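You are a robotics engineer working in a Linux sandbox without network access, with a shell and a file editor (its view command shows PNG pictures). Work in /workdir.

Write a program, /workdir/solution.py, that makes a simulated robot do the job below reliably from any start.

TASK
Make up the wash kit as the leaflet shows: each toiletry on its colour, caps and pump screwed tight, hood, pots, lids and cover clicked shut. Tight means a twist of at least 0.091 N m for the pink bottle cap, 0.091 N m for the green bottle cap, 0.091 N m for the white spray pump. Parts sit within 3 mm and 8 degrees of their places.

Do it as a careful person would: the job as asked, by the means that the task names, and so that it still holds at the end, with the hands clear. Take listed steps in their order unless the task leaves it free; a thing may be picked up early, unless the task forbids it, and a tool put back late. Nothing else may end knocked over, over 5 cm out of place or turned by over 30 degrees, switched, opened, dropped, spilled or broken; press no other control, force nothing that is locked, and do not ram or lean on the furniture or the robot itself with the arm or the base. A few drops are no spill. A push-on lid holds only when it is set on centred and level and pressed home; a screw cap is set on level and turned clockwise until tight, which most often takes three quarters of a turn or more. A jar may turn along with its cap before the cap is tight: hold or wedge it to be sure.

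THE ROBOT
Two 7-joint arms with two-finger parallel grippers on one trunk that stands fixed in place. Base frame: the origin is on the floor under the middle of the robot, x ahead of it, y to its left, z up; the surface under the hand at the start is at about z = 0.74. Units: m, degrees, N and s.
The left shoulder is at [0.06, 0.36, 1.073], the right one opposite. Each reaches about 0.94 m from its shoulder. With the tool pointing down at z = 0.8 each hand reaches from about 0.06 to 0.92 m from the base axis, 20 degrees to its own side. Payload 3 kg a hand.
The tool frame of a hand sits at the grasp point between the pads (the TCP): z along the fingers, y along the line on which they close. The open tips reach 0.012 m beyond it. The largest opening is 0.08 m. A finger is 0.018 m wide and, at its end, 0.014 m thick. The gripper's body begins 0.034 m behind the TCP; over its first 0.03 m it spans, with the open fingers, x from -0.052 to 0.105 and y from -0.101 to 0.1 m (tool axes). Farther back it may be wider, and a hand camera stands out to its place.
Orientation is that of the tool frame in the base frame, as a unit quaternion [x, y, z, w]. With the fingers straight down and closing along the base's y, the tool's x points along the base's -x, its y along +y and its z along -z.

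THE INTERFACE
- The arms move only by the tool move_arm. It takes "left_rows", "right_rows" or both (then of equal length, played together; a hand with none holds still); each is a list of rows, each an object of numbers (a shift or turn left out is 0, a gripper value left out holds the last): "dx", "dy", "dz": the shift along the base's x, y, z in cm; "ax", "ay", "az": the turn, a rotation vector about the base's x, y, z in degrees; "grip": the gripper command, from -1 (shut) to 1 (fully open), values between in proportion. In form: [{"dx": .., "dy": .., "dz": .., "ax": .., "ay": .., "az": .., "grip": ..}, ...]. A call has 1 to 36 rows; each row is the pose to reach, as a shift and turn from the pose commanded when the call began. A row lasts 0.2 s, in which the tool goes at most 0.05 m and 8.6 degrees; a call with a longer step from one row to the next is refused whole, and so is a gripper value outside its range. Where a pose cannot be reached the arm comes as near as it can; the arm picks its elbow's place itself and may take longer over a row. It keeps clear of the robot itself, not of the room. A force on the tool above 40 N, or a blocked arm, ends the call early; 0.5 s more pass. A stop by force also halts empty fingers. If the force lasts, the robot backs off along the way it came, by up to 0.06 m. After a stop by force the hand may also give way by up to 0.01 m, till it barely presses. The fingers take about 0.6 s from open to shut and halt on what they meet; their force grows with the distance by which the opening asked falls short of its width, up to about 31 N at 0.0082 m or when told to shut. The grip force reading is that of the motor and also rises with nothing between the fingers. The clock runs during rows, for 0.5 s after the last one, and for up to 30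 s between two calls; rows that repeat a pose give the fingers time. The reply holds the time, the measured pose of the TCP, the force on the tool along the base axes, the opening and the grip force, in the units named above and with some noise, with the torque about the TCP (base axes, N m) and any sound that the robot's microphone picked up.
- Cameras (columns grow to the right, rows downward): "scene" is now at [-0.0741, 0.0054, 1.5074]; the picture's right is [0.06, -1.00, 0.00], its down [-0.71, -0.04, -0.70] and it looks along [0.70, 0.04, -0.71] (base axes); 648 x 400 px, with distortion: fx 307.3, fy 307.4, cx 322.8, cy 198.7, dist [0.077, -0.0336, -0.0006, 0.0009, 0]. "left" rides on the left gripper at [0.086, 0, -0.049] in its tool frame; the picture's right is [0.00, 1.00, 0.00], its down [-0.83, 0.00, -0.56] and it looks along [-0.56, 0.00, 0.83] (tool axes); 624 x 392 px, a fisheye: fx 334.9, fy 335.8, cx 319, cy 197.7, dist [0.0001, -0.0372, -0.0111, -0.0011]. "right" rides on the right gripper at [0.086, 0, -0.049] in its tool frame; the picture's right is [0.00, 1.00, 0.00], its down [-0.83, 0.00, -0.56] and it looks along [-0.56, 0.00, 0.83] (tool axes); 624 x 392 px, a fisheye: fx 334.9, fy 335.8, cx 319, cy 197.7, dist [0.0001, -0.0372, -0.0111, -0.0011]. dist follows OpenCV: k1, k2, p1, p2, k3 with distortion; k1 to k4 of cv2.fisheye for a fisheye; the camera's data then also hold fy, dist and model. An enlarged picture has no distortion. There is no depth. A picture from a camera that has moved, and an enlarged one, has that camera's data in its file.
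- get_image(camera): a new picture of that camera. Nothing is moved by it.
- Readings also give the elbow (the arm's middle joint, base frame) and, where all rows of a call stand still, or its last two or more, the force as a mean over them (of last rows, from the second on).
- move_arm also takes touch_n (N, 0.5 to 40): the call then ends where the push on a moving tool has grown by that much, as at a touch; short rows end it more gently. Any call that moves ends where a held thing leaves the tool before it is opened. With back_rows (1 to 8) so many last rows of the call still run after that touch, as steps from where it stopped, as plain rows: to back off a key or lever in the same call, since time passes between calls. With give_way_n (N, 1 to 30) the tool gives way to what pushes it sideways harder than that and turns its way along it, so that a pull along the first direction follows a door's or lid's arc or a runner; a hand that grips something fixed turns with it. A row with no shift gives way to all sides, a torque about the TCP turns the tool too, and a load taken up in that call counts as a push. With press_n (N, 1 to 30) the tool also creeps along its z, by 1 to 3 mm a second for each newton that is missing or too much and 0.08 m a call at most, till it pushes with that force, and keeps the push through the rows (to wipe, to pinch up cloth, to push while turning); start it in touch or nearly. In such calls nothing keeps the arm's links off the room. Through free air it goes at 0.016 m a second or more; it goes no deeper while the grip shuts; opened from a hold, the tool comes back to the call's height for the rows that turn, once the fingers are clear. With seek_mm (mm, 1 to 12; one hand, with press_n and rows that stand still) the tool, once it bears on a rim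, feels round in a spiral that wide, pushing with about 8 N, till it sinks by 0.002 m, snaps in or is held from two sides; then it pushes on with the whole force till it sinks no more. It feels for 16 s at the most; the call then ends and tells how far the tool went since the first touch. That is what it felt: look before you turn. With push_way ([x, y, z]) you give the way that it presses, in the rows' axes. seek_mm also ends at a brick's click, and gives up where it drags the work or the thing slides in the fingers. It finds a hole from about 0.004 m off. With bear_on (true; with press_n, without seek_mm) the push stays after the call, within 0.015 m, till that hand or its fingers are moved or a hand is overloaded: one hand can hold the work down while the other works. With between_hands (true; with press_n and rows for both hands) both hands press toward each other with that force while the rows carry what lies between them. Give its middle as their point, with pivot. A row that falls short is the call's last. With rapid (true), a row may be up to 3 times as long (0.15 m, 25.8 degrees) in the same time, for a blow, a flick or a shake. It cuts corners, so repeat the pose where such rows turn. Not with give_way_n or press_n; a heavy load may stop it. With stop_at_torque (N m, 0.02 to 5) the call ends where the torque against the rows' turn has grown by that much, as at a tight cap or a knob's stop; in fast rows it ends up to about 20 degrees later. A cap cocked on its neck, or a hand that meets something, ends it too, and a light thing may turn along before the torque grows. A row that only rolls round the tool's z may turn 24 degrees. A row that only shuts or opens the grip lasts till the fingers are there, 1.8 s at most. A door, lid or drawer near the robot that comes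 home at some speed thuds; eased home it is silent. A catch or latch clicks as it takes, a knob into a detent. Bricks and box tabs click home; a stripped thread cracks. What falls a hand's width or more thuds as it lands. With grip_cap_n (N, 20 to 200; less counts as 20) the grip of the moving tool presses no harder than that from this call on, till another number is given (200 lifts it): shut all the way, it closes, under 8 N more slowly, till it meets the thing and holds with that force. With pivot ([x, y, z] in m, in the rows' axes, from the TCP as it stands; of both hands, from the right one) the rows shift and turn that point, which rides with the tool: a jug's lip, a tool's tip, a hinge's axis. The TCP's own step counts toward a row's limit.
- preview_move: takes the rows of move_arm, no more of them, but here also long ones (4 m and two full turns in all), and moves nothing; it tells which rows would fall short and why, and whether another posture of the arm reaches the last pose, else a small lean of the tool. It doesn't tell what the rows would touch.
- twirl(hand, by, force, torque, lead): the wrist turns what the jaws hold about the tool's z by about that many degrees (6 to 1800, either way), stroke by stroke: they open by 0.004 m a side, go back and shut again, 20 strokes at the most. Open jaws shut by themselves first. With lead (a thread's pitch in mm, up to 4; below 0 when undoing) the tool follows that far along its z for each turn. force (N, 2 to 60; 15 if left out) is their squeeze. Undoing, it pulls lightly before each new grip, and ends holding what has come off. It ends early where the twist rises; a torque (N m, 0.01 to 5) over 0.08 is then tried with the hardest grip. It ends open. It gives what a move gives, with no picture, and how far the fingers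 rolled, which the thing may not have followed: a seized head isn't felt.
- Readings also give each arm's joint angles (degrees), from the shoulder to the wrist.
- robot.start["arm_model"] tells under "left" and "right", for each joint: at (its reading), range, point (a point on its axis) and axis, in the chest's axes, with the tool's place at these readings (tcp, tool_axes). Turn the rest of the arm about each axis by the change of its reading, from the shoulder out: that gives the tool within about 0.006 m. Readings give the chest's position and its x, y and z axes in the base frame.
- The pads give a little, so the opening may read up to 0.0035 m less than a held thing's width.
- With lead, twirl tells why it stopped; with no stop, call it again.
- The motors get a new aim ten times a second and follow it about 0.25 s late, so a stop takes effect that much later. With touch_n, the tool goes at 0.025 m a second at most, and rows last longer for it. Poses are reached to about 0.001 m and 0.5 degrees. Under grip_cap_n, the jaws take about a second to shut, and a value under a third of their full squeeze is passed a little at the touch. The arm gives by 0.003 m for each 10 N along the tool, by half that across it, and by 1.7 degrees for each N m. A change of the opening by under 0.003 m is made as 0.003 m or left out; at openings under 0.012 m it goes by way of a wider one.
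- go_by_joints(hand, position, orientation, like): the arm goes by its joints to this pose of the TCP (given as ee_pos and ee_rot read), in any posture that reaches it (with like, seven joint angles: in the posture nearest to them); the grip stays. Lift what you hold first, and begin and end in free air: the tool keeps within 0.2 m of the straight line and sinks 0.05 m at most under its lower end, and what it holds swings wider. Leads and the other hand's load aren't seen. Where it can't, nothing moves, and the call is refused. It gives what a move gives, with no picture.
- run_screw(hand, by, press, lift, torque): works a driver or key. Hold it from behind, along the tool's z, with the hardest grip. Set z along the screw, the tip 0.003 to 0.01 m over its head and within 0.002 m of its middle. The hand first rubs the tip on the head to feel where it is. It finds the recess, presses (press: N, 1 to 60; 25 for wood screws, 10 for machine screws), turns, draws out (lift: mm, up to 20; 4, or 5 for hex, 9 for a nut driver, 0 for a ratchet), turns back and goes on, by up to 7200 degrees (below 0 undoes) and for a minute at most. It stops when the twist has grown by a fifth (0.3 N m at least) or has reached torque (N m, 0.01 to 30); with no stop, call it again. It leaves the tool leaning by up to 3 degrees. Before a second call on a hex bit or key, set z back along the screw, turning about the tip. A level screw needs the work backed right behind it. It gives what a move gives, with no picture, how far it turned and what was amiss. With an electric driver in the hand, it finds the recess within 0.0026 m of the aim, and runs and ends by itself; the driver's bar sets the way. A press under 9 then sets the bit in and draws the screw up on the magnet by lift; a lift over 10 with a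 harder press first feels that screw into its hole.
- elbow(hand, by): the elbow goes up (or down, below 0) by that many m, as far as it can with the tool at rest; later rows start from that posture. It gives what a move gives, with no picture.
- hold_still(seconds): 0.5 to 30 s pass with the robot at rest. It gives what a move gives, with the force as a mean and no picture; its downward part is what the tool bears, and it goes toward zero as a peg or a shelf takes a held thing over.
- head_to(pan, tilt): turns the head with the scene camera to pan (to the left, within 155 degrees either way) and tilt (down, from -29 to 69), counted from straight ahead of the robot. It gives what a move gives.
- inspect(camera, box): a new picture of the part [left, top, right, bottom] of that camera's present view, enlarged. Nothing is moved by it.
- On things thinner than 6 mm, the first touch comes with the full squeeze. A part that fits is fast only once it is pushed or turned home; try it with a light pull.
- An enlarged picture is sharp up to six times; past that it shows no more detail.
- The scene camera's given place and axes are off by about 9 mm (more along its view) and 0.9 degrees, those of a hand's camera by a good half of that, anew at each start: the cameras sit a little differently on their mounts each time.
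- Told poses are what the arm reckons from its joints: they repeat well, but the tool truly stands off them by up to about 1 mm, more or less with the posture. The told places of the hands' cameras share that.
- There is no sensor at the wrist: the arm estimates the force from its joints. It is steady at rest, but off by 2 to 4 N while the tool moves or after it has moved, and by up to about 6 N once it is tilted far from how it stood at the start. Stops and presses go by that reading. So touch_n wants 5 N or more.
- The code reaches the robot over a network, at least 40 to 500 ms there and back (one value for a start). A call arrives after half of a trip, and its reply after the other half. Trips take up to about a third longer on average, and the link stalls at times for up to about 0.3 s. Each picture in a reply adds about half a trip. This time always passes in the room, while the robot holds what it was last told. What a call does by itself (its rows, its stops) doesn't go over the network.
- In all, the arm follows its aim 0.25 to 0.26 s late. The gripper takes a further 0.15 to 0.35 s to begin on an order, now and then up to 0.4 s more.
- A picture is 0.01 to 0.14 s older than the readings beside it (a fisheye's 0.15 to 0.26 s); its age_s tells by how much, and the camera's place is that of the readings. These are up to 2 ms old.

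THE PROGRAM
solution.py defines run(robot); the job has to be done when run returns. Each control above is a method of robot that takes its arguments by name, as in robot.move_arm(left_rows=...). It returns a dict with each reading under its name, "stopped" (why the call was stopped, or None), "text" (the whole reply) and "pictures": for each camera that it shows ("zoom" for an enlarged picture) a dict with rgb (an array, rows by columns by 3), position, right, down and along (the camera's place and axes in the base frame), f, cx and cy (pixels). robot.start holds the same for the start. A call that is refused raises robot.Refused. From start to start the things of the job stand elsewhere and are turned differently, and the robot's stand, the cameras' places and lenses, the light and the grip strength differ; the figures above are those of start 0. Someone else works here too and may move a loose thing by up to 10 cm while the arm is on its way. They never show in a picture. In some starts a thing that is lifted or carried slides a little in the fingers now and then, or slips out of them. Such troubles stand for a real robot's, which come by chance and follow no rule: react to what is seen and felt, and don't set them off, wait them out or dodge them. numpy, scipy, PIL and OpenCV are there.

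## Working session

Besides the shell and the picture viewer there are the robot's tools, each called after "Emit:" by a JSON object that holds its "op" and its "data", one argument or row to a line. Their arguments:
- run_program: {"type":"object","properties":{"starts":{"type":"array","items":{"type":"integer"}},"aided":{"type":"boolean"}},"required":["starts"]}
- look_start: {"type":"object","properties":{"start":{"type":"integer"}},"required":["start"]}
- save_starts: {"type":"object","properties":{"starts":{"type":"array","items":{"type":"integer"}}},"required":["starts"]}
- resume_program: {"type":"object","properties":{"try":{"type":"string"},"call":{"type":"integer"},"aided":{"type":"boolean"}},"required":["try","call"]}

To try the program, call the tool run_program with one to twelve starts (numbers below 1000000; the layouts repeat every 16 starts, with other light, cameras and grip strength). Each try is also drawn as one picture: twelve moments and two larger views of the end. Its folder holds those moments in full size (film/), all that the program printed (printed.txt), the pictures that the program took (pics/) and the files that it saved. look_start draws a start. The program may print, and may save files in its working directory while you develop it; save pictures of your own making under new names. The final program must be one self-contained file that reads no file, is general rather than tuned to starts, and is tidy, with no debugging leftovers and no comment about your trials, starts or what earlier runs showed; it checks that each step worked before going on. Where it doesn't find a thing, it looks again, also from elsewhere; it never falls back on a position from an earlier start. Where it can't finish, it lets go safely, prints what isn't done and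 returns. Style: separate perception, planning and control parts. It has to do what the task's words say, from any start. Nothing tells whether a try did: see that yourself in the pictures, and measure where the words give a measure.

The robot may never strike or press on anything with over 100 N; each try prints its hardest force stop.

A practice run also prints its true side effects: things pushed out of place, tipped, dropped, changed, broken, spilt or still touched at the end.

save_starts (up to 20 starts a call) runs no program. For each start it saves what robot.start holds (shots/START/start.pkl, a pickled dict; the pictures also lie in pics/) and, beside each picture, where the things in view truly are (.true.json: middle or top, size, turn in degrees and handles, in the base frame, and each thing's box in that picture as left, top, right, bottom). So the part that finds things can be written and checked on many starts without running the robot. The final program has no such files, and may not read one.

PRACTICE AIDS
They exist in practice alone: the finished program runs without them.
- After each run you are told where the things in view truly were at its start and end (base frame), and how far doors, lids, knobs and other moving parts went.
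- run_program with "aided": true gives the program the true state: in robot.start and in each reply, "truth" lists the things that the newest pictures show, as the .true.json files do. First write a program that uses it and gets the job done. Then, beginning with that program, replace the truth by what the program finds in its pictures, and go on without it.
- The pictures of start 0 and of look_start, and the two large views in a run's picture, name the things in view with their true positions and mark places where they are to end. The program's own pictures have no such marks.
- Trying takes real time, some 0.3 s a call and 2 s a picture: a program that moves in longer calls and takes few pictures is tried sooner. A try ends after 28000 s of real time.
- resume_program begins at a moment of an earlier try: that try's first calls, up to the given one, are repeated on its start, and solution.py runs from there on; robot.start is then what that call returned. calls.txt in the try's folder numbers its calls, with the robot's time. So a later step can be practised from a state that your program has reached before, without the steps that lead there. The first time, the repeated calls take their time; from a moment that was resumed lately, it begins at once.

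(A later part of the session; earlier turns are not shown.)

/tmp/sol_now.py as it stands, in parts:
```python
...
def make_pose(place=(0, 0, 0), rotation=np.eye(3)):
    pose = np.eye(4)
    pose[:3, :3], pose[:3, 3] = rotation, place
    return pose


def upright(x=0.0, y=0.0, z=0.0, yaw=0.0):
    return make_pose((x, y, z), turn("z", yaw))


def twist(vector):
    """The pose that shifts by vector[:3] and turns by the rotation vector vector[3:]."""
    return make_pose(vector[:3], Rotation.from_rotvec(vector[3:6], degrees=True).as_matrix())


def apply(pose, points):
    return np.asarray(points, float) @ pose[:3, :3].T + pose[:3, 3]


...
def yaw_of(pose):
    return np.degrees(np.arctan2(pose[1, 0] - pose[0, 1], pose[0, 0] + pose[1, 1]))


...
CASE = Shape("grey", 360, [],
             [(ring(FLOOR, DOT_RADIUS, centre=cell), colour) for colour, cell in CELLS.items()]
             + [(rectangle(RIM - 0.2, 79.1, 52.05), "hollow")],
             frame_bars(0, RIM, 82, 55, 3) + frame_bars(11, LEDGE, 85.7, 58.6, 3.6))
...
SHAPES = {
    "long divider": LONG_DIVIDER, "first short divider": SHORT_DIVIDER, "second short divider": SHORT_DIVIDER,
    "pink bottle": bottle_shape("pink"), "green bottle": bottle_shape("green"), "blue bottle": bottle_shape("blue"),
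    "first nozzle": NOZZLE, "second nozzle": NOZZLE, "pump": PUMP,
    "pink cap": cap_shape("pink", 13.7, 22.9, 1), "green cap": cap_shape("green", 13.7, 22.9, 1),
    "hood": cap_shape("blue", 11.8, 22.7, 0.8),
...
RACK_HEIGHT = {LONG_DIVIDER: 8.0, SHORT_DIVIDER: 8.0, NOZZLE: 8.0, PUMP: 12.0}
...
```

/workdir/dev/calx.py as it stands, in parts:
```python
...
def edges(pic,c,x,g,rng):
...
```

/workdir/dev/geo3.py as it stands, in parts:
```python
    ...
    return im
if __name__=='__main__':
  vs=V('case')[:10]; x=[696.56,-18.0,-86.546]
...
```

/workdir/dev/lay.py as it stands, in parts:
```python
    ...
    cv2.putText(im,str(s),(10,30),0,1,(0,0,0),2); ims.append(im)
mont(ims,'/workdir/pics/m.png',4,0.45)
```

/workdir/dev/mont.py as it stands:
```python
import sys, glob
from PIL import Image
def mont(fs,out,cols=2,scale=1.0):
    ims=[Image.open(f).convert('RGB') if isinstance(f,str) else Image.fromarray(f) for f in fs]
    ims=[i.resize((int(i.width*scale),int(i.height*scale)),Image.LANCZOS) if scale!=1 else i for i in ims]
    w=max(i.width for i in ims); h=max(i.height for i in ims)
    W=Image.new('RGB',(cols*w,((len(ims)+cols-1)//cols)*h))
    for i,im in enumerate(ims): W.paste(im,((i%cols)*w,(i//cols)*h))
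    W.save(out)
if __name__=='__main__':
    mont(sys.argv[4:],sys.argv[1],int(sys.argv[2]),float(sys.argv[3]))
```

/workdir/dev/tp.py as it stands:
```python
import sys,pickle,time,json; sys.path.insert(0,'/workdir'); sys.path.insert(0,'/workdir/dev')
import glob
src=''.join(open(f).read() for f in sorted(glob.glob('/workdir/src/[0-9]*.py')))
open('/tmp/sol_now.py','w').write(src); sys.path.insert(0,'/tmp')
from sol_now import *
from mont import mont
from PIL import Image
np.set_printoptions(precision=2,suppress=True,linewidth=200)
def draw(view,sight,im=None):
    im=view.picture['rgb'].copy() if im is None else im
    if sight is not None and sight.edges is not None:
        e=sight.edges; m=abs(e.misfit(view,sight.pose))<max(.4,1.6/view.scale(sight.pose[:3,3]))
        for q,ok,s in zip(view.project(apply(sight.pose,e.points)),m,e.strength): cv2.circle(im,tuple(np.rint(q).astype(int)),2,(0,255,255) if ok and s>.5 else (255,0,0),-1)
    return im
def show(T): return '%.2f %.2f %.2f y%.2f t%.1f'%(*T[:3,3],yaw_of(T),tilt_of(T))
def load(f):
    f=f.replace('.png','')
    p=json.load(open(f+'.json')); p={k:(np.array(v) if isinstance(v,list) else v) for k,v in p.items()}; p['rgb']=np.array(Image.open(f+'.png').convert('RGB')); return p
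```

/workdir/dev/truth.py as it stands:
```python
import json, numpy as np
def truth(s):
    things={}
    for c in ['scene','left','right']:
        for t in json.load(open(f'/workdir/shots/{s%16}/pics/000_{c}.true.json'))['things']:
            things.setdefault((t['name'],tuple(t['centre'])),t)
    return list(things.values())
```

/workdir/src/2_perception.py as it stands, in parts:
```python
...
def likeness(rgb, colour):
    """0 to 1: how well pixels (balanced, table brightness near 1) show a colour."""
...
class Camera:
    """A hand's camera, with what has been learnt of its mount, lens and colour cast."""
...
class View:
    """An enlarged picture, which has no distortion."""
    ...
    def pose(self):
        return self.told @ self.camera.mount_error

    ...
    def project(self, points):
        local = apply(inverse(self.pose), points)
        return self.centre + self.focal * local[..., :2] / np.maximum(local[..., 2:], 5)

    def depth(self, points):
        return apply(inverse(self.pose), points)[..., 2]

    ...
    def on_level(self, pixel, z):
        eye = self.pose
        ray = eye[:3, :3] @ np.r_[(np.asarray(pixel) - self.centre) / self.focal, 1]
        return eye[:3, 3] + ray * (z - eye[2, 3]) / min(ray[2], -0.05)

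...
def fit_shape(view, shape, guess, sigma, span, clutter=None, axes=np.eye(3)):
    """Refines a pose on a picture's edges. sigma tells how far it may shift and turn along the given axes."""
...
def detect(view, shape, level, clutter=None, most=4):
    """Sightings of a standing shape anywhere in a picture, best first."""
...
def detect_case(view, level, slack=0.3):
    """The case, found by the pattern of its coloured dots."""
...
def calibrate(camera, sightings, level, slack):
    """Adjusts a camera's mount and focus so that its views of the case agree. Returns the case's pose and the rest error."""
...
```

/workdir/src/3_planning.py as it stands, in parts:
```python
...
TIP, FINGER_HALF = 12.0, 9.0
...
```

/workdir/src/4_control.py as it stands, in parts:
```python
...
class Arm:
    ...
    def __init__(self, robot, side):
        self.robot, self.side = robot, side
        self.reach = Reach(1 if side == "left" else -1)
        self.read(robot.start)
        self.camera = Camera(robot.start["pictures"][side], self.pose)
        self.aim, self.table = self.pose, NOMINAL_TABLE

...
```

```bash
cd /workdir; cat > dev/t2.py <<'E'
from tp import *
from truth import truth
import glob
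def loadrun(f):
    out,st=pickle.load(open(f,'rb')); cams={}; V={}
    for side in ('left','right'):
        tool=make_pose(1000*np.array(st[side+'_ee_pos']),Rotation.from_quat(st[side+'_ee_rot']).as_matrix())
        cam=cams[side]=Camera(st['pictures'][side],tool)
        V[side]=[View(p,cam) for s,k,p in out if s==side and k=='survey']
        cv=[View(p,cam) for s,k,p in out if s==side and k=='case']
        S=[(v,detect_case(v,740,15)) for v in cv]; sup=[round(s.support,2) if s else None for v,s in S]
        S=[(v,s) for v,s in S if s and s.support>.7]
        c1,e1=calibrate(cam,S,740,5); c2,e2=calibrate(cam,S,740.3,.01)
        print(side,sup,show(c1),round(e1,3),'|',show(c2),round(e2,3),cam.mount_error[:3,3],round(cam.focus,4),cam.gain)
    return V,c2
if __name__=='__main__':
  for f in sys.argv[1:]:
    print(f); V,case=loadrun(f+'/survey.pkl'); ims=[]; t=time.time()
    for side in V:
        for v in V[side]:
            im=v.picture['rgb'].copy(); line=[]
            for name,sh in SHAPES.items():
                if name.startswith('second') or name=='case': continue
                for s in detect(v,sh,740.3+RACK_HEIGHT.get(sh,0)):
                    if s.support>.3:
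                        line.append('%s %.0f,%.0f,%.0f %.2f'%(name.replace('first ',''),*s.pose[:2,3],yaw_of(s.pose),s.support))
                        if s.support>.6 or name in('cover','leaflet'): draw(v,s,im)
            print('  ',side[0],'; '.join(line)); ims.append(im)
    print(time.time()-t); mont(ims,'/workdir/pics/m.png',4,.75)
E
cd dev; python3 t2.py ../runs/015_start5
```

```text
../runs/015_start5
left [1.0, 1.0, 1.0, 0.95, 1.0, 1.0] 753.27 4.00 738.89 y-95.05 t0.0 0.173 | 752.97 3.99 740.30 y-94.98 t0.0 0.176 [ 5.6  -3.16 -5.51] 0.9926 [0.98 1.   1.  ]
right [1.0, 1.0, 1.0, 0.96, 1.0, 1.0] 753.37 4.98 737.72 y-93.97 t0.0 0.167 | 753.04 5.07 740.30 y-93.78 t0.0 0.253 [-6.18  8.83  1.66] 0.9971 [0.94 1.   1.04]
   l long divider 857,256,-95 0.90; long divider 857,256,-95 0.88; long divider 772,236,-94 0.63; long divider 773,251,-95 0.46; short divider 854,229,-95 0.90; short divider 774,263,-96 0.89; short divider 774,263,-94 0.87; short divider 815,260,-94 0.87; green bottle 705,237,-90 0.89; blue bottle 691,329,-90 0.88; nozzle 687,337,-90 0.89; nozzle 655,454,-90 0.80; nozzle 649,464,-90 0.78; nozzle 700,241,-90 0.77; pump 625,447,-90 0.63; pump 625,448,-90 0.62; pump 461,485,-90 0.56; green cap 734,212,-90 0.77; hood 717,314,-90 0.65; soap holder 589,234,-98 1.00; tube 659,462,-38 0.79; tube 799,561,-81 0.47; soap 578,325,-74 1.00; purple pot 737,424,-90 1.00; soap lid 590,234,-101 0.57; pot lid 743,425,-90 0.94
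   l long divider 855,259,-95 0.90; long divider 854,259,-95 0.90; long divider 774,274,-95 0.50; short divider 853,232,-95 0.92; short divider 774,266,-96 0.91; short divider 814,262,-95 0.90; green bottle 705,239,-90 0.89; blue bottle 691,332,-90 0.87; nozzle 965,209,-90 0.89; nozzle 1013,508,-90 0.73; nozzle 682,330,-90 0.65; nozzle 698,246,-90 0.61; pump 862,269,-90 0.64; green cap 720,227,-90 0.73; hood 701,350,-90 0.60; hood 876,329,-90 0.37; hood 844,194,-90 0.35; orange pot 667,157,-90 1.00; tube 984,45,-158 0.76; tube 984,46,177 0.70; tube 989,470,-21 0.47; purple pot 736,425,-90 1.00; pot lid 737,426,-90 0.94
   l long divider 776,274,-96 0.47; long divider 776,268,-95 0.44; long divider 772,238,-97 0.44; short divider 776,265,-96 0.74; short divider 776,265,-96 0.74; short divider 816,262,-96 0.67; short divider 706,326,-159 0.32; pink bottle 637,63,-90 0.97; green bottle 707,238,-90 0.90; nozzle 631,70,-90 0.86; nozzle 700,236,-90 0.79; nozzle 694,-58,-90 0.78; pump 442,125,-90 0.84; pump 442,26,-90 0.50; pump 444,248,-90 0.49; pump 669,227,-90 0.44; pink cap 658,46,-90 0.75; pink cap 769,57,-90 0.53; green cap 635,-40,-90 1.00; green cap 739,257,-90 0.79; green cap 764,5,-90 0.51; hood 694,322,-90 0.68; hood 762,-47,-90 0.56; hood 812,278,-90 0.49; hood 812,278,-90 0.44; orange pot 669,156,-90 1.00; soap holder 591,234,-97 1.00; tube 778,299,-81 0.68; tube 697,-34,-65 0.58; tube 697,-34,-64 0.57; tube 768,-59,-110 0.35; soap lid 591,235,-99 0.57
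   l short divider 814,-235,-179 0.48; pink bottle 637,64,-90 0.90; nozzle 681,-209,-90 1.00; nozzle 975,120,-90 0.88; nozzle 975,120,-90 0.88; nozzle 868,-412,-90 0.48; pump 837,-219,-90 0.66; pump 866,135,-90 0.54; pump 866,135,-90 0.54; pump 775,-291,-90 0.45; pink cap 656,71,-90 0.76; pink cap 771,56,-90 0.55; green cap 636,-39,-90 1.00; green cap 767,5,-90 0.53; hood 764,-48,-90 0.60; orange pot 669,157,-90 1.00; soap holder 787,-194,-61 0.64; tube 811,-296,-103 0.61; tube 811,-296,-103 0.60; tube 701,-36,-63 0.50; tube 973,134,-100 0.50; soap 1047,43,-102 0.38; soap 1044,46,-82 0.32; soap lid 780,-187,-56 1.00
   r long divider 764,-333,-88 0.46; long divider 764,-339,-88 0.46; short divider 763,-306,-88 0.43; short divider 763,-306,-88 0.43; nozzle 689,-263,-90 1.00; nozzle 684,-205,-90 1.00; nozzle 869,-422,-90 0.79; nozzle 869,-422,-90 0.79; pump 697,-341,-90 0.92; pump 697,-341,-90 0.92; pump 796,-253,-90 0.72; pump 484,-490,-90 0.51; pink cap 552,-250,-90 1.00; hood 608,-232,-90 1.00; soap holder 782,-181,-58 0.50; tube 801,-534,-94 0.48; purple pot 697,-435,-90 0.70; soap lid 782,-181,-56 1.00; pot lid 697,-435,-90 1.00
   r long divider 766,-331,-88 0.48; long divider 944,-399,-87 0.47; short divider 942,-372,-87 0.73; short divider 767,-303,-88 0.48; nozzle 684,-207,-90 1.00; nozzle 689,-265,-90 1.00; nozzle 952,-39,-90 0.68; nozzle 952,-39,-90 0.68; pump 697,-343,-90 0.95; pump 909,-135,-90 0.73; pump 909,-135,-90 0.71; pump 909,-135,-90 0.70; green cap 1047,-29,-90 0.32; hood 940,-394,-90 0.73; hood 1054,-64,-90 0.60; hood 1054,-64,-90 0.60; hood 1054,-64,-90 0.60; soap holder 790,-180,-49 0.61; soap holder 1011,-33,-65 0.43; soap holder 1020,-54,-75 0.33; tube 993,-41,178 0.69; tube 1004,-443,-80 0.50; soap lid 782,-183,-56 1.00; cover 837,-333,-88 0.48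; cover 837,-333,-88 0.48
   r nozzle 692,-263,-90 1.00; nozzle 686,-206,-90 1.00; nozzle 697,-66,-90 0.80; nozzle 784,-289,-90 0.59; pump 455,-153,-90 0.53; pump 453,-23,-90 0.49; pump 741,-252,-90 0.47; pink cap 555,-251,-90 1.00; pink cap 770,51,-90 0.51; green cap 637,-36,-90 1.00; green cap 766,-0,-90 0.51; hood 610,-233,-90 1.00; hood 765,-51,-90 0.60; soap holder 794,-183,-56 0.64; tube 700,-53,-165 0.55; tube 700,-53,-157 0.52; tube 781,-293,-105 0.48; soap lid 785,-181,-56 1.00
   r long divider 854,265,-95 0.62; long divider 854,265,-95 0.62; long divider 854,265,-95 0.62; short divider 851,239,-94 0.94; short divider 851,238,-94 0.92; short divider 851,238,-94 0.92; pink bottle 637,65,-90 0.88; nozzle 696,260,-90 0.89; nozzle 962,-98,-90 0.79; nozzle 963,-98,-90 0.72; nozzle 943,21,-90 0.65; pump 850,213,-90 0.78; pump 850,213,-90 0.75; pump 499,43,-90 0.39; pump 499,43,-90 0.37; pink cap 1072,-27,-90 1.00; pink cap 640,59,-90 0.69; pink cap 772,51,-90 0.54; green cap 638,-38,-90 1.00; green cap 1073,-58,-90 0.93; green cap 768,-0,-90 0.54; hood 767,-51,-90 0.59; hood 780,296,-90 0.37; hood 849,202,-90 0.35; orange pot 667,158,-90 1.00; soap holder 1024,-74,-93 0.38; soap holder 1018,-73,-82 0.34; tube 829,275,-87 0.77; tube 703,-50,5 0.60; tube 973,-102,-54 0.58; tube 974,-100,-44 0.57; soap 1043,-28,-91 0.31; pot lid 1010,-22,-90 0.33
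87.60110282897949
```

View /workdir/pics/m.png

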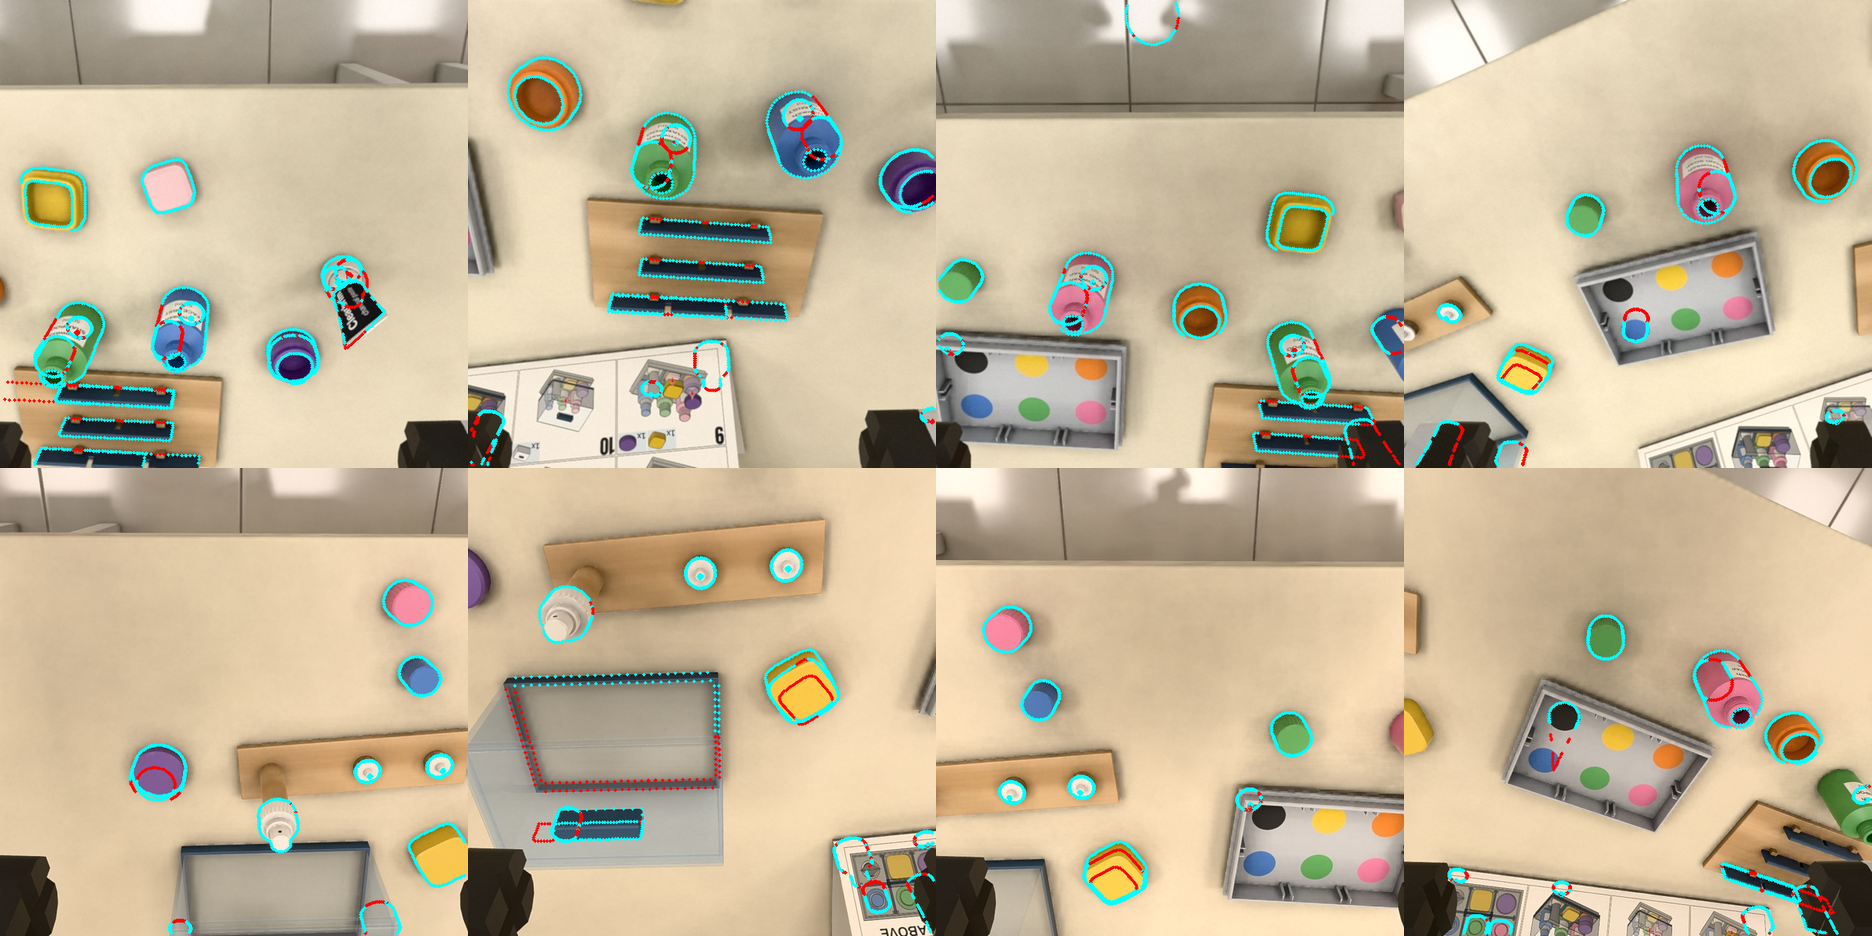

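```bash
cd /workdir; cat > dev/t3.py <<'E'
from tp import *
from truth import truth
def sets():
    D=pickle.load(open('/workdir/runs/009_start1/cal.pkl','rb')); st=pickle.load(open('/workdir/shots/1/start.pkl','rb'))
    for side in ('left','right'): yield 1,side,st,[d['pic'] for d in D if d['name']=='case' and d['side']==side]
    for s in (0,2,5,9):
        out,st=pickle.load(open(f'/workdir/runs/015_start{s}/survey.pkl','rb'))
        for side in ('left','right'): yield s,side,st,[p for q,k,p in out if q==side][3:]
for s,side,st,pics in sets():
    tool=make_pose(1000*np.array(st[side+'_ee_pos']),Rotation.from_quat(st[side+'_ee_rot']).as_matrix())
    cam=Camera(st['pictures'][side],tool); views=[View(p,cam) for p in pics]
    S=[(v,detect_case(v,740,15)) for v in views]; S=[(v,q) for v,q in S if q and q.support>.7]
    calibrate(cam,S,740,5); S=[(v,detect_case(v,740,3)) for v,q in S]
    tr=[t for t in truth(s) if 'case' in t['name']][0]; print(s,side,tr['centre'][:2],tr['yaw'])
    for mode in ('base','pp','pp+aspect'):
        def mis(x,parts=False):
            cam.mount_error,cam.focus=twist(x[:6]),1+x[6]/100
            case=upright(x[7],x[8],740+x[9],x[10]); r=[]
            for v,q in S:
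                k=v.picture['f']/335
                v.centre=np.array([v.picture['cx'],v.picture['cy']])+(k*x[11:13] if mode!='base' else 0)
                e=q.edges; P=apply(case,e.points); px=v.project(P)
                if mode=='pp+aspect': px[:,1]=v.centre[1]+(px[:,1]-v.centre[1])*(1+x[13]/100)
                r.append(((px-e.pixels)*e.normals).sum(1)*v.depth(P)/v.focal*e.strength)
            return r if parts else np.concatenate(r+[x[[6,9,11,12,13]]*.01])
        x=np.r_[np.zeros(7),S[0][1].pose[:2,3],0,yaw_of(S[0][1].pose),0,0,0]
        for so in (3,.5,.2): x=least_squares(mis,x,loss='soft_l1',f_scale=so).x
        print('   ',mode.ljust(10),x,np.round([np.median(abs(r)) for r in mis(x,True)],2))
E
cd dev; python3 t3.py
```

```text
1 left [0.697, -0.019] -86.0
    base       [  9.04   4.43  -9.41   0.3    0.04   0.41  -0.37 696.33 -18.51  -0.56 -86.41   0.     0.     0.  ] [0.08 0.11 0.09 0.08 0.08 0.25 0.14 0.07 0.03]
    pp         [  9.04   4.4   -9.6    0.16   0.05   0.41  -0.28 696.33 -18.5   -0.6  -86.42   0.07   0.81   0.  ] [0.08 0.09 0.09 0.09 0.09 0.25 0.14 0.06 0.02]
    pp+aspect  [  9.04   4.43  -9.6    0.17   0.04   0.41  -0.26 696.33 -18.5   -0.59 -86.42   0.03   0.81  -0.05] [0.07 0.09 0.08 0.08 0.08 0.25 0.13 0.06 0.03]
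1 right [0.697, -0.019] -86.0
    base       [  3.07   0.4    8.78   0.45  -0.12   0.28  -0.26 696.53 -18.01  -0.97 -86.47   0.     0.     0.  ] [0.09 0.15 0.07 0.13 0.05 0.09 0.11 0.16 0.15 0.06]
    pp         [  3.1    0.29   8.43   0.06  -0.07   0.27  -0.04 696.52 -18.    -1.11 -86.46   0.33   2.26   0.  ] [0.08 0.14 0.06 0.12 0.06 0.13 0.09 0.14 0.18 0.03]
    pp+aspect  [  3.08   0.37   8.44   0.1   -0.07   0.28  -0.01 696.52 -18.    -1.08 -86.48   0.31   2.11  -0.13] [0.08 0.13 0.07 0.12 0.07 0.11 0.09 0.14 0.18 0.04]
0 left [0.72, -0.003] -55.0
    base       [  1.92   0.76   5.76  -0.53   0.43   0.09  -0.86 720.04  -2.47  -0.96 -54.53   0.     0.     0.  ] [0.03 0.15 0.11 0.06 0.14 0.13 0.03]
    pp         [  1.9    0.73   5.6   -0.73   0.53   0.07  -0.78 720.04  -2.47  -1.   -54.52   0.54   1.18   0.  ] [0.05 0.14 0.1  0.07 0.14 0.13 0.05]
    pp+aspect  [  1.9    0.72   5.62  -0.73   0.53   0.08  -0.8  720.04  -2.48  -1.01 -54.52   0.52   1.16   0.03] [0.05 0.14 0.1  0.07 0.14 0.12 0.05]
0 right [0.72, -0.003] -55.0
    base       [  2.94  -3.67   9.52   0.43  -0.18   0.19  -0.71 719.52  -2.3   -0.4  -54.25   0.     0.     0.  ] [0.09 0.14 0.19 0.09 0.13 0.12 0.13]
    pp         [  2.98  -3.66   9.6    0.5   -0.32   0.21  -0.74 719.53  -2.3   -0.39 -54.27  -0.77  -0.43   0.  ] [0.08 0.15 0.18 0.09 0.13 0.13 0.12]
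    pp+aspect  [  2.99  -3.76   9.46   0.43  -0.31   0.22  -0.75 719.53  -2.3   -0.41 -54.29  -0.73  -0.16   0.19] [0.09 0.14 0.19 0.09 0.12 0.14 0.12]
2 left [0.689, 0.006] -99.0
    base       [ -4.78   1.84   3.33  -0.44   0.74  -0.41  -0.93 689.09   5.46  -0.83 -98.39   0.     0.     0.  ] [0.08 0.14 0.11 0.11 0.08 0.11 0.12]
    pp         [ -4.72   1.82   3.27  -0.5    0.6   -0.38  -0.9  689.1    5.46  -0.86 -98.42  -0.8    0.34   0.  ] [0.08 0.13 0.11 0.12 0.08 0.11 0.11]
    pp+aspect  [ -4.72   1.83   3.25  -0.5    0.6   -0.39  -0.88 689.1    5.46  -0.85 -98.42  -0.8    0.34  -0.03] [0.09 0.13 0.11 0.12 0.08 0.12 0.11]
2 right [0.689, 0.006] -99.0
    base       [  4.04   1.56  -0.79   0.28   0.32  -0.32  -0.22 689.1    6.4   -0.81 -98.69   0.     0.     0.  ] [0.03 0.1  0.13 0.12 0.21 0.03 0.09]
    pp         [  4.04   1.55  -0.8    0.28   0.34  -0.33  -0.22 689.1    6.4   -0.81 -98.68   0.09   0.01   0.  ] [0.03 0.1  0.13 0.12 0.21 0.04 0.08]
    pp+aspect  [  4.05   1.57  -0.82   0.29   0.33  -0.31  -0.2  689.1    6.4   -0.81 -98.7    0.06  -0.02  -0.04] [0.03 0.1  0.13 0.12 0.21 0.04 0.09]
5 left [0.754, 0.005] -94.0
    base       [  4.13  -3.15  -4.25   0.06  -0.07   0.22  -0.88 753.17   3.95  -0.97 -94.36   0.     0.     0.  ] [0.1  0.1  0.34 0.1  0.34 0.28 0.19]
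    pp         [  4.12  -3.1   -3.93   0.3   -0.03   0.2   -1.03 753.17   3.96  -0.94 -94.34   0.26  -1.35   0.  ] [0.11 0.1  0.33 0.09 0.35 0.28 0.18]
    pp+aspect  [  4.12  -3.2   -4.14   0.19  -0.03   0.19  -0.99 753.17   3.95  -0.95 -94.33   0.25  -0.82   0.13] [0.12 0.1  0.31 0.09 0.33 0.29 0.19]
5 right [0.754, 0.005] -94.0
    base       [ -5.77   8.78   4.35   0.2    0.5   -0.01  -0.55 753.36   4.92  -2.24 -94.35   0.     0.     0.  ] [0.07 0.12 0.25 0.17 0.08 0.21 0.32]
    pp         [ -5.75   8.83   4.78   0.51   0.44  -0.01  -0.74 753.37   4.91  -2.21 -94.35  -0.37  -1.82   0.  ] [0.06 0.12 0.25 0.17 0.08 0.2  0.3 ]
    pp+aspect  [ -5.75   8.83   4.79   0.52   0.44  -0.01  -0.74 753.37   4.91  -2.21 -94.35  -0.37  -1.84  -0.01] [0.06 0.12 0.25 0.18 0.08 0.2  0.31]
9 left [0.775, -0.003] -63.0
    base       [  2.26  -5.9   -4.93   0.5   -0.09   0.01  -0.29 775.56  -3.79  -0.88 -62.93   0.     0.     0.  ] [0.03 0.13 0.16 0.15 0.11 0.09 0.13]
    pp         [  2.23  -6.06  -5.8   -0.03  -0.04   0.01   0.15 775.56  -3.79  -0.98 -62.92   0.29   2.97   0.  ] [0.05 0.11 0.15 0.15 0.1  0.07 0.12]
    pp+aspect  [  2.18  -5.81  -5.52   0.18  -0.02   0.02   0.09 775.54  -3.79  -0.93 -62.93   0.38   2.02  -0.27] [0.05 0.08 0.13 0.15 0.11 0.06 0.11]
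9 right [0.775, -0.003] -63.0
    base       [ -0.86   1.82   2.38  -0.39  -0.1   -0.52  -0.61 775.05  -2.36  -0.72 -62.77   0.     0.     0.  ] [0.11 0.1  0.15 0.13 0.24 0.04 0.19]
    pp         [ -0.81   1.69   1.4   -0.87  -0.27  -0.5   -0.2  775.03  -2.35  -0.76 -62.8   -0.96   2.67   0.  ] [0.1  0.1  0.13 0.13 0.23 0.04 0.19]
    pp+aspect  [ -0.78   1.85   1.71  -0.78  -0.28  -0.51  -0.26 775.03  -2.35  -0.72 -62.78  -0.98   2.34  -0.2 ] [0.08 0.09 0.13 0.13 0.21 0.04 0.19]
```

```bash
cd /workdir; cat > dev/t4.py <<'E'
from tp import *
out,st=pickle.load(open(f'/workdir/runs/015_start5/survey.pkl','rb')); side='left'
tool=make_pose(1000*np.array(st[side+'_ee_pos']),Rotation.from_quat(st[side+'_ee_rot']).as_matrix())
cam=Camera(st['pictures'][side],tool); views=[View(p,cam) for q,k,p in out if q==side][4:]
S=[(v,detect_case(v,740,15)) for v in views]; calibrate(cam,S,740,5); S=[(v,detect_case(v,740,3)) for v,q in S]
case,e=calibrate(cam,S,740,5); ims=[]
for v,q in S:
    im=v.picture['rgb'].copy()
    for p in q.edges.pixels[::2]: cv2.circle(im,tuple(np.rint(p).astype(int)),1,(255,0,0),-1)
    ims.append(im); f=fit_shape(v,CASE,case,(3,3,3,.01,.01,3),1,apply(case,CASE.points)); print(show(f.pose),v.picture['age_s'])
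mont(ims,'/workdir/pics/m.png',3,1)
E
cd dev; python3 t4.py
```

```text
753.29 4.11 739.01 y-95.13 t0.0 0.189
753.41 4.02 738.37 y-95.19 t0.0 0.16
753.17 3.97 738.98 y-95.00 t0.0 0.176
753.68 3.78 739.12 y-95.05 t0.0 0.183
752.97 4.06 739.05 y-95.03 t0.0 0.19
753.51 4.05 738.98 y-94.97 t0.0 0.185
```

View /workdir/pics/m.png

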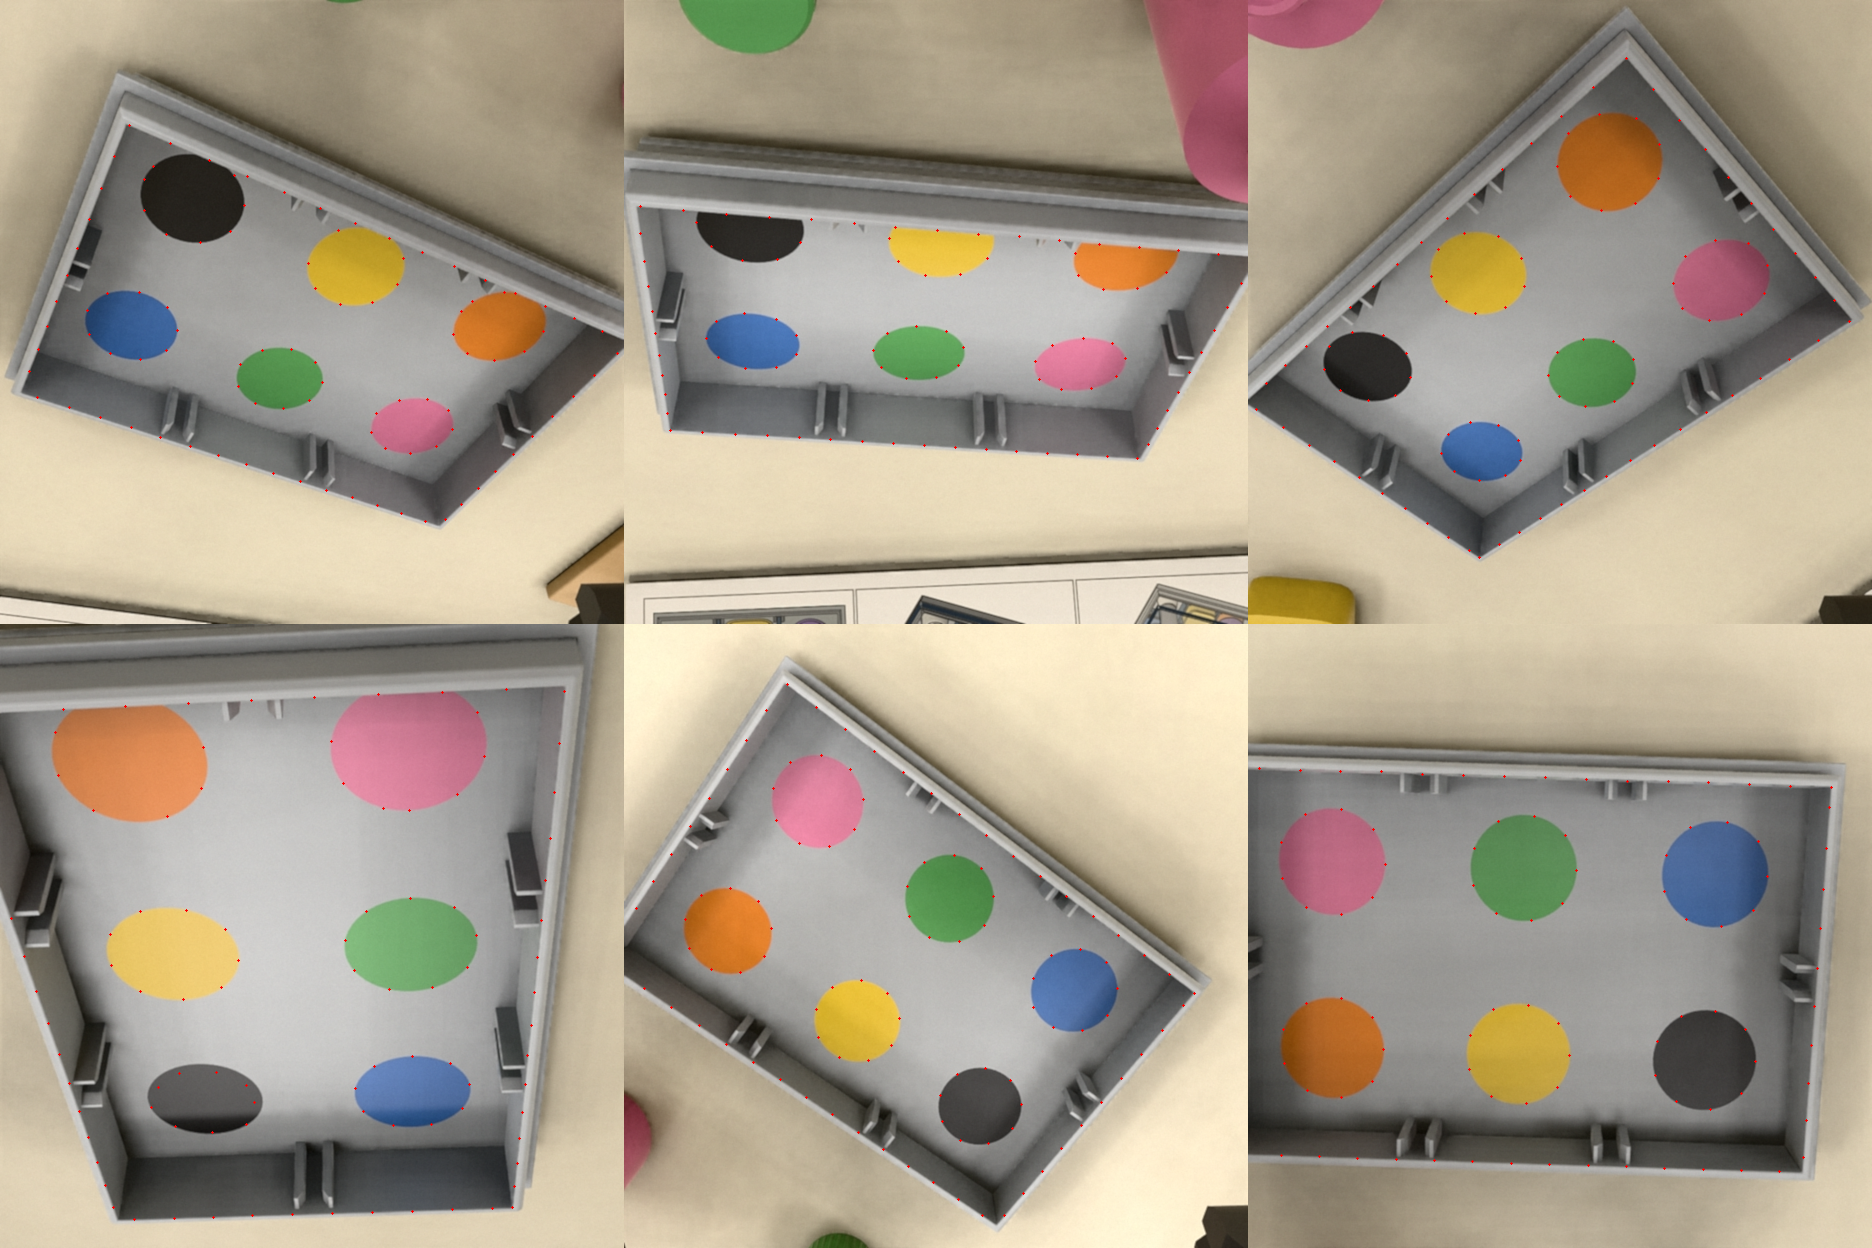

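```bash
cd /workdir
cat > dev/t5.py <<'E'
from t2 import *
V,case=loadrun('/workdir/runs/015_start5/survey.pkl')
for name,sh in SHAPES.items():
    if name.startswith('second') or name in('case','leaflet'): continue
    t=time.time(); n=0
    for v in V['left']+V['right']: n+=len(detect(v,sh,740+RACK_HEIGHT.get(sh,0)))
    print(name,n,round(time.time()-t,1),end='; ')
ims=[]
for s in (0,2,5,9):
    V,case=loadrun(f'/workdir/runs/015_start{s}/survey.pkl')
    for v in (V['left'][1],V['left'][3],V['right'][1]):
        ims.append(v.picture['rgb']); m=np.dstack([likeness(v.image,'paper'),likeness(v.image,'white'),likeness(v.image,'blue')]); ims.append((255*m).astype(np.uint8))
mont(ims,'/workdir/pics/m.png',6,.5)
for s,side,k in ((5,'left',1),(5,'right',1)):
    V,case=loadrun(f'/workdir/runs/015_start{s}/survey.pkl'); v=V[side][k]
    P=[(588,197),(823,211),(802,312),(596,303)] if side=='left' else [(544,545-468),(824,519-468),(820,590-468),(557,617-468)]
    for p in P: print(v.on_level((np.array(p)-(468,0))/.75,748))
E
cd dev; python3 t5.py | grep -v '^left \[\|^right \['
```

```text
long divider 16 2.5; first short divider 18 1.3; pink bottle 5 0.1; green bottle 6 0.1; blue bottle 2 0.1; first nozzle 32 0.5; pump 29 0.5; pink cap 10 0.2; green cap 13 0.2; hood 18 0.3; orange pot 4 0.1; soap holder 10 0.4; tube 23 1.4; soap 4 0.3; purple pot 3 0.1; soap lid 6 0.4; pot lid 4 0.1; cover 2 4.0; left [1.0, 1.0, 1.0, 1.0, 1.0, 1.0] 720.01 -2.45 739.09 y-54.27 t0.0 0.09 | 719.80 -2.42 740.30 y-54.06 t0.0 0.142 [-0.05  1.88  5.63] 0.987 [1.06 1.   0.99]
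[748.02 173.9  748.  ]
[763.29 360.64 748.  ]
[870.68 355.31 748.  ]
[856.68 164.91 748.  ]
[ 674.34 -370.39  748.  ]
[ 655.78 -184.13  748.  ]
[ 703.24 -179.52  748.  ]
[ 725.58 -369.95  748.  ]
```

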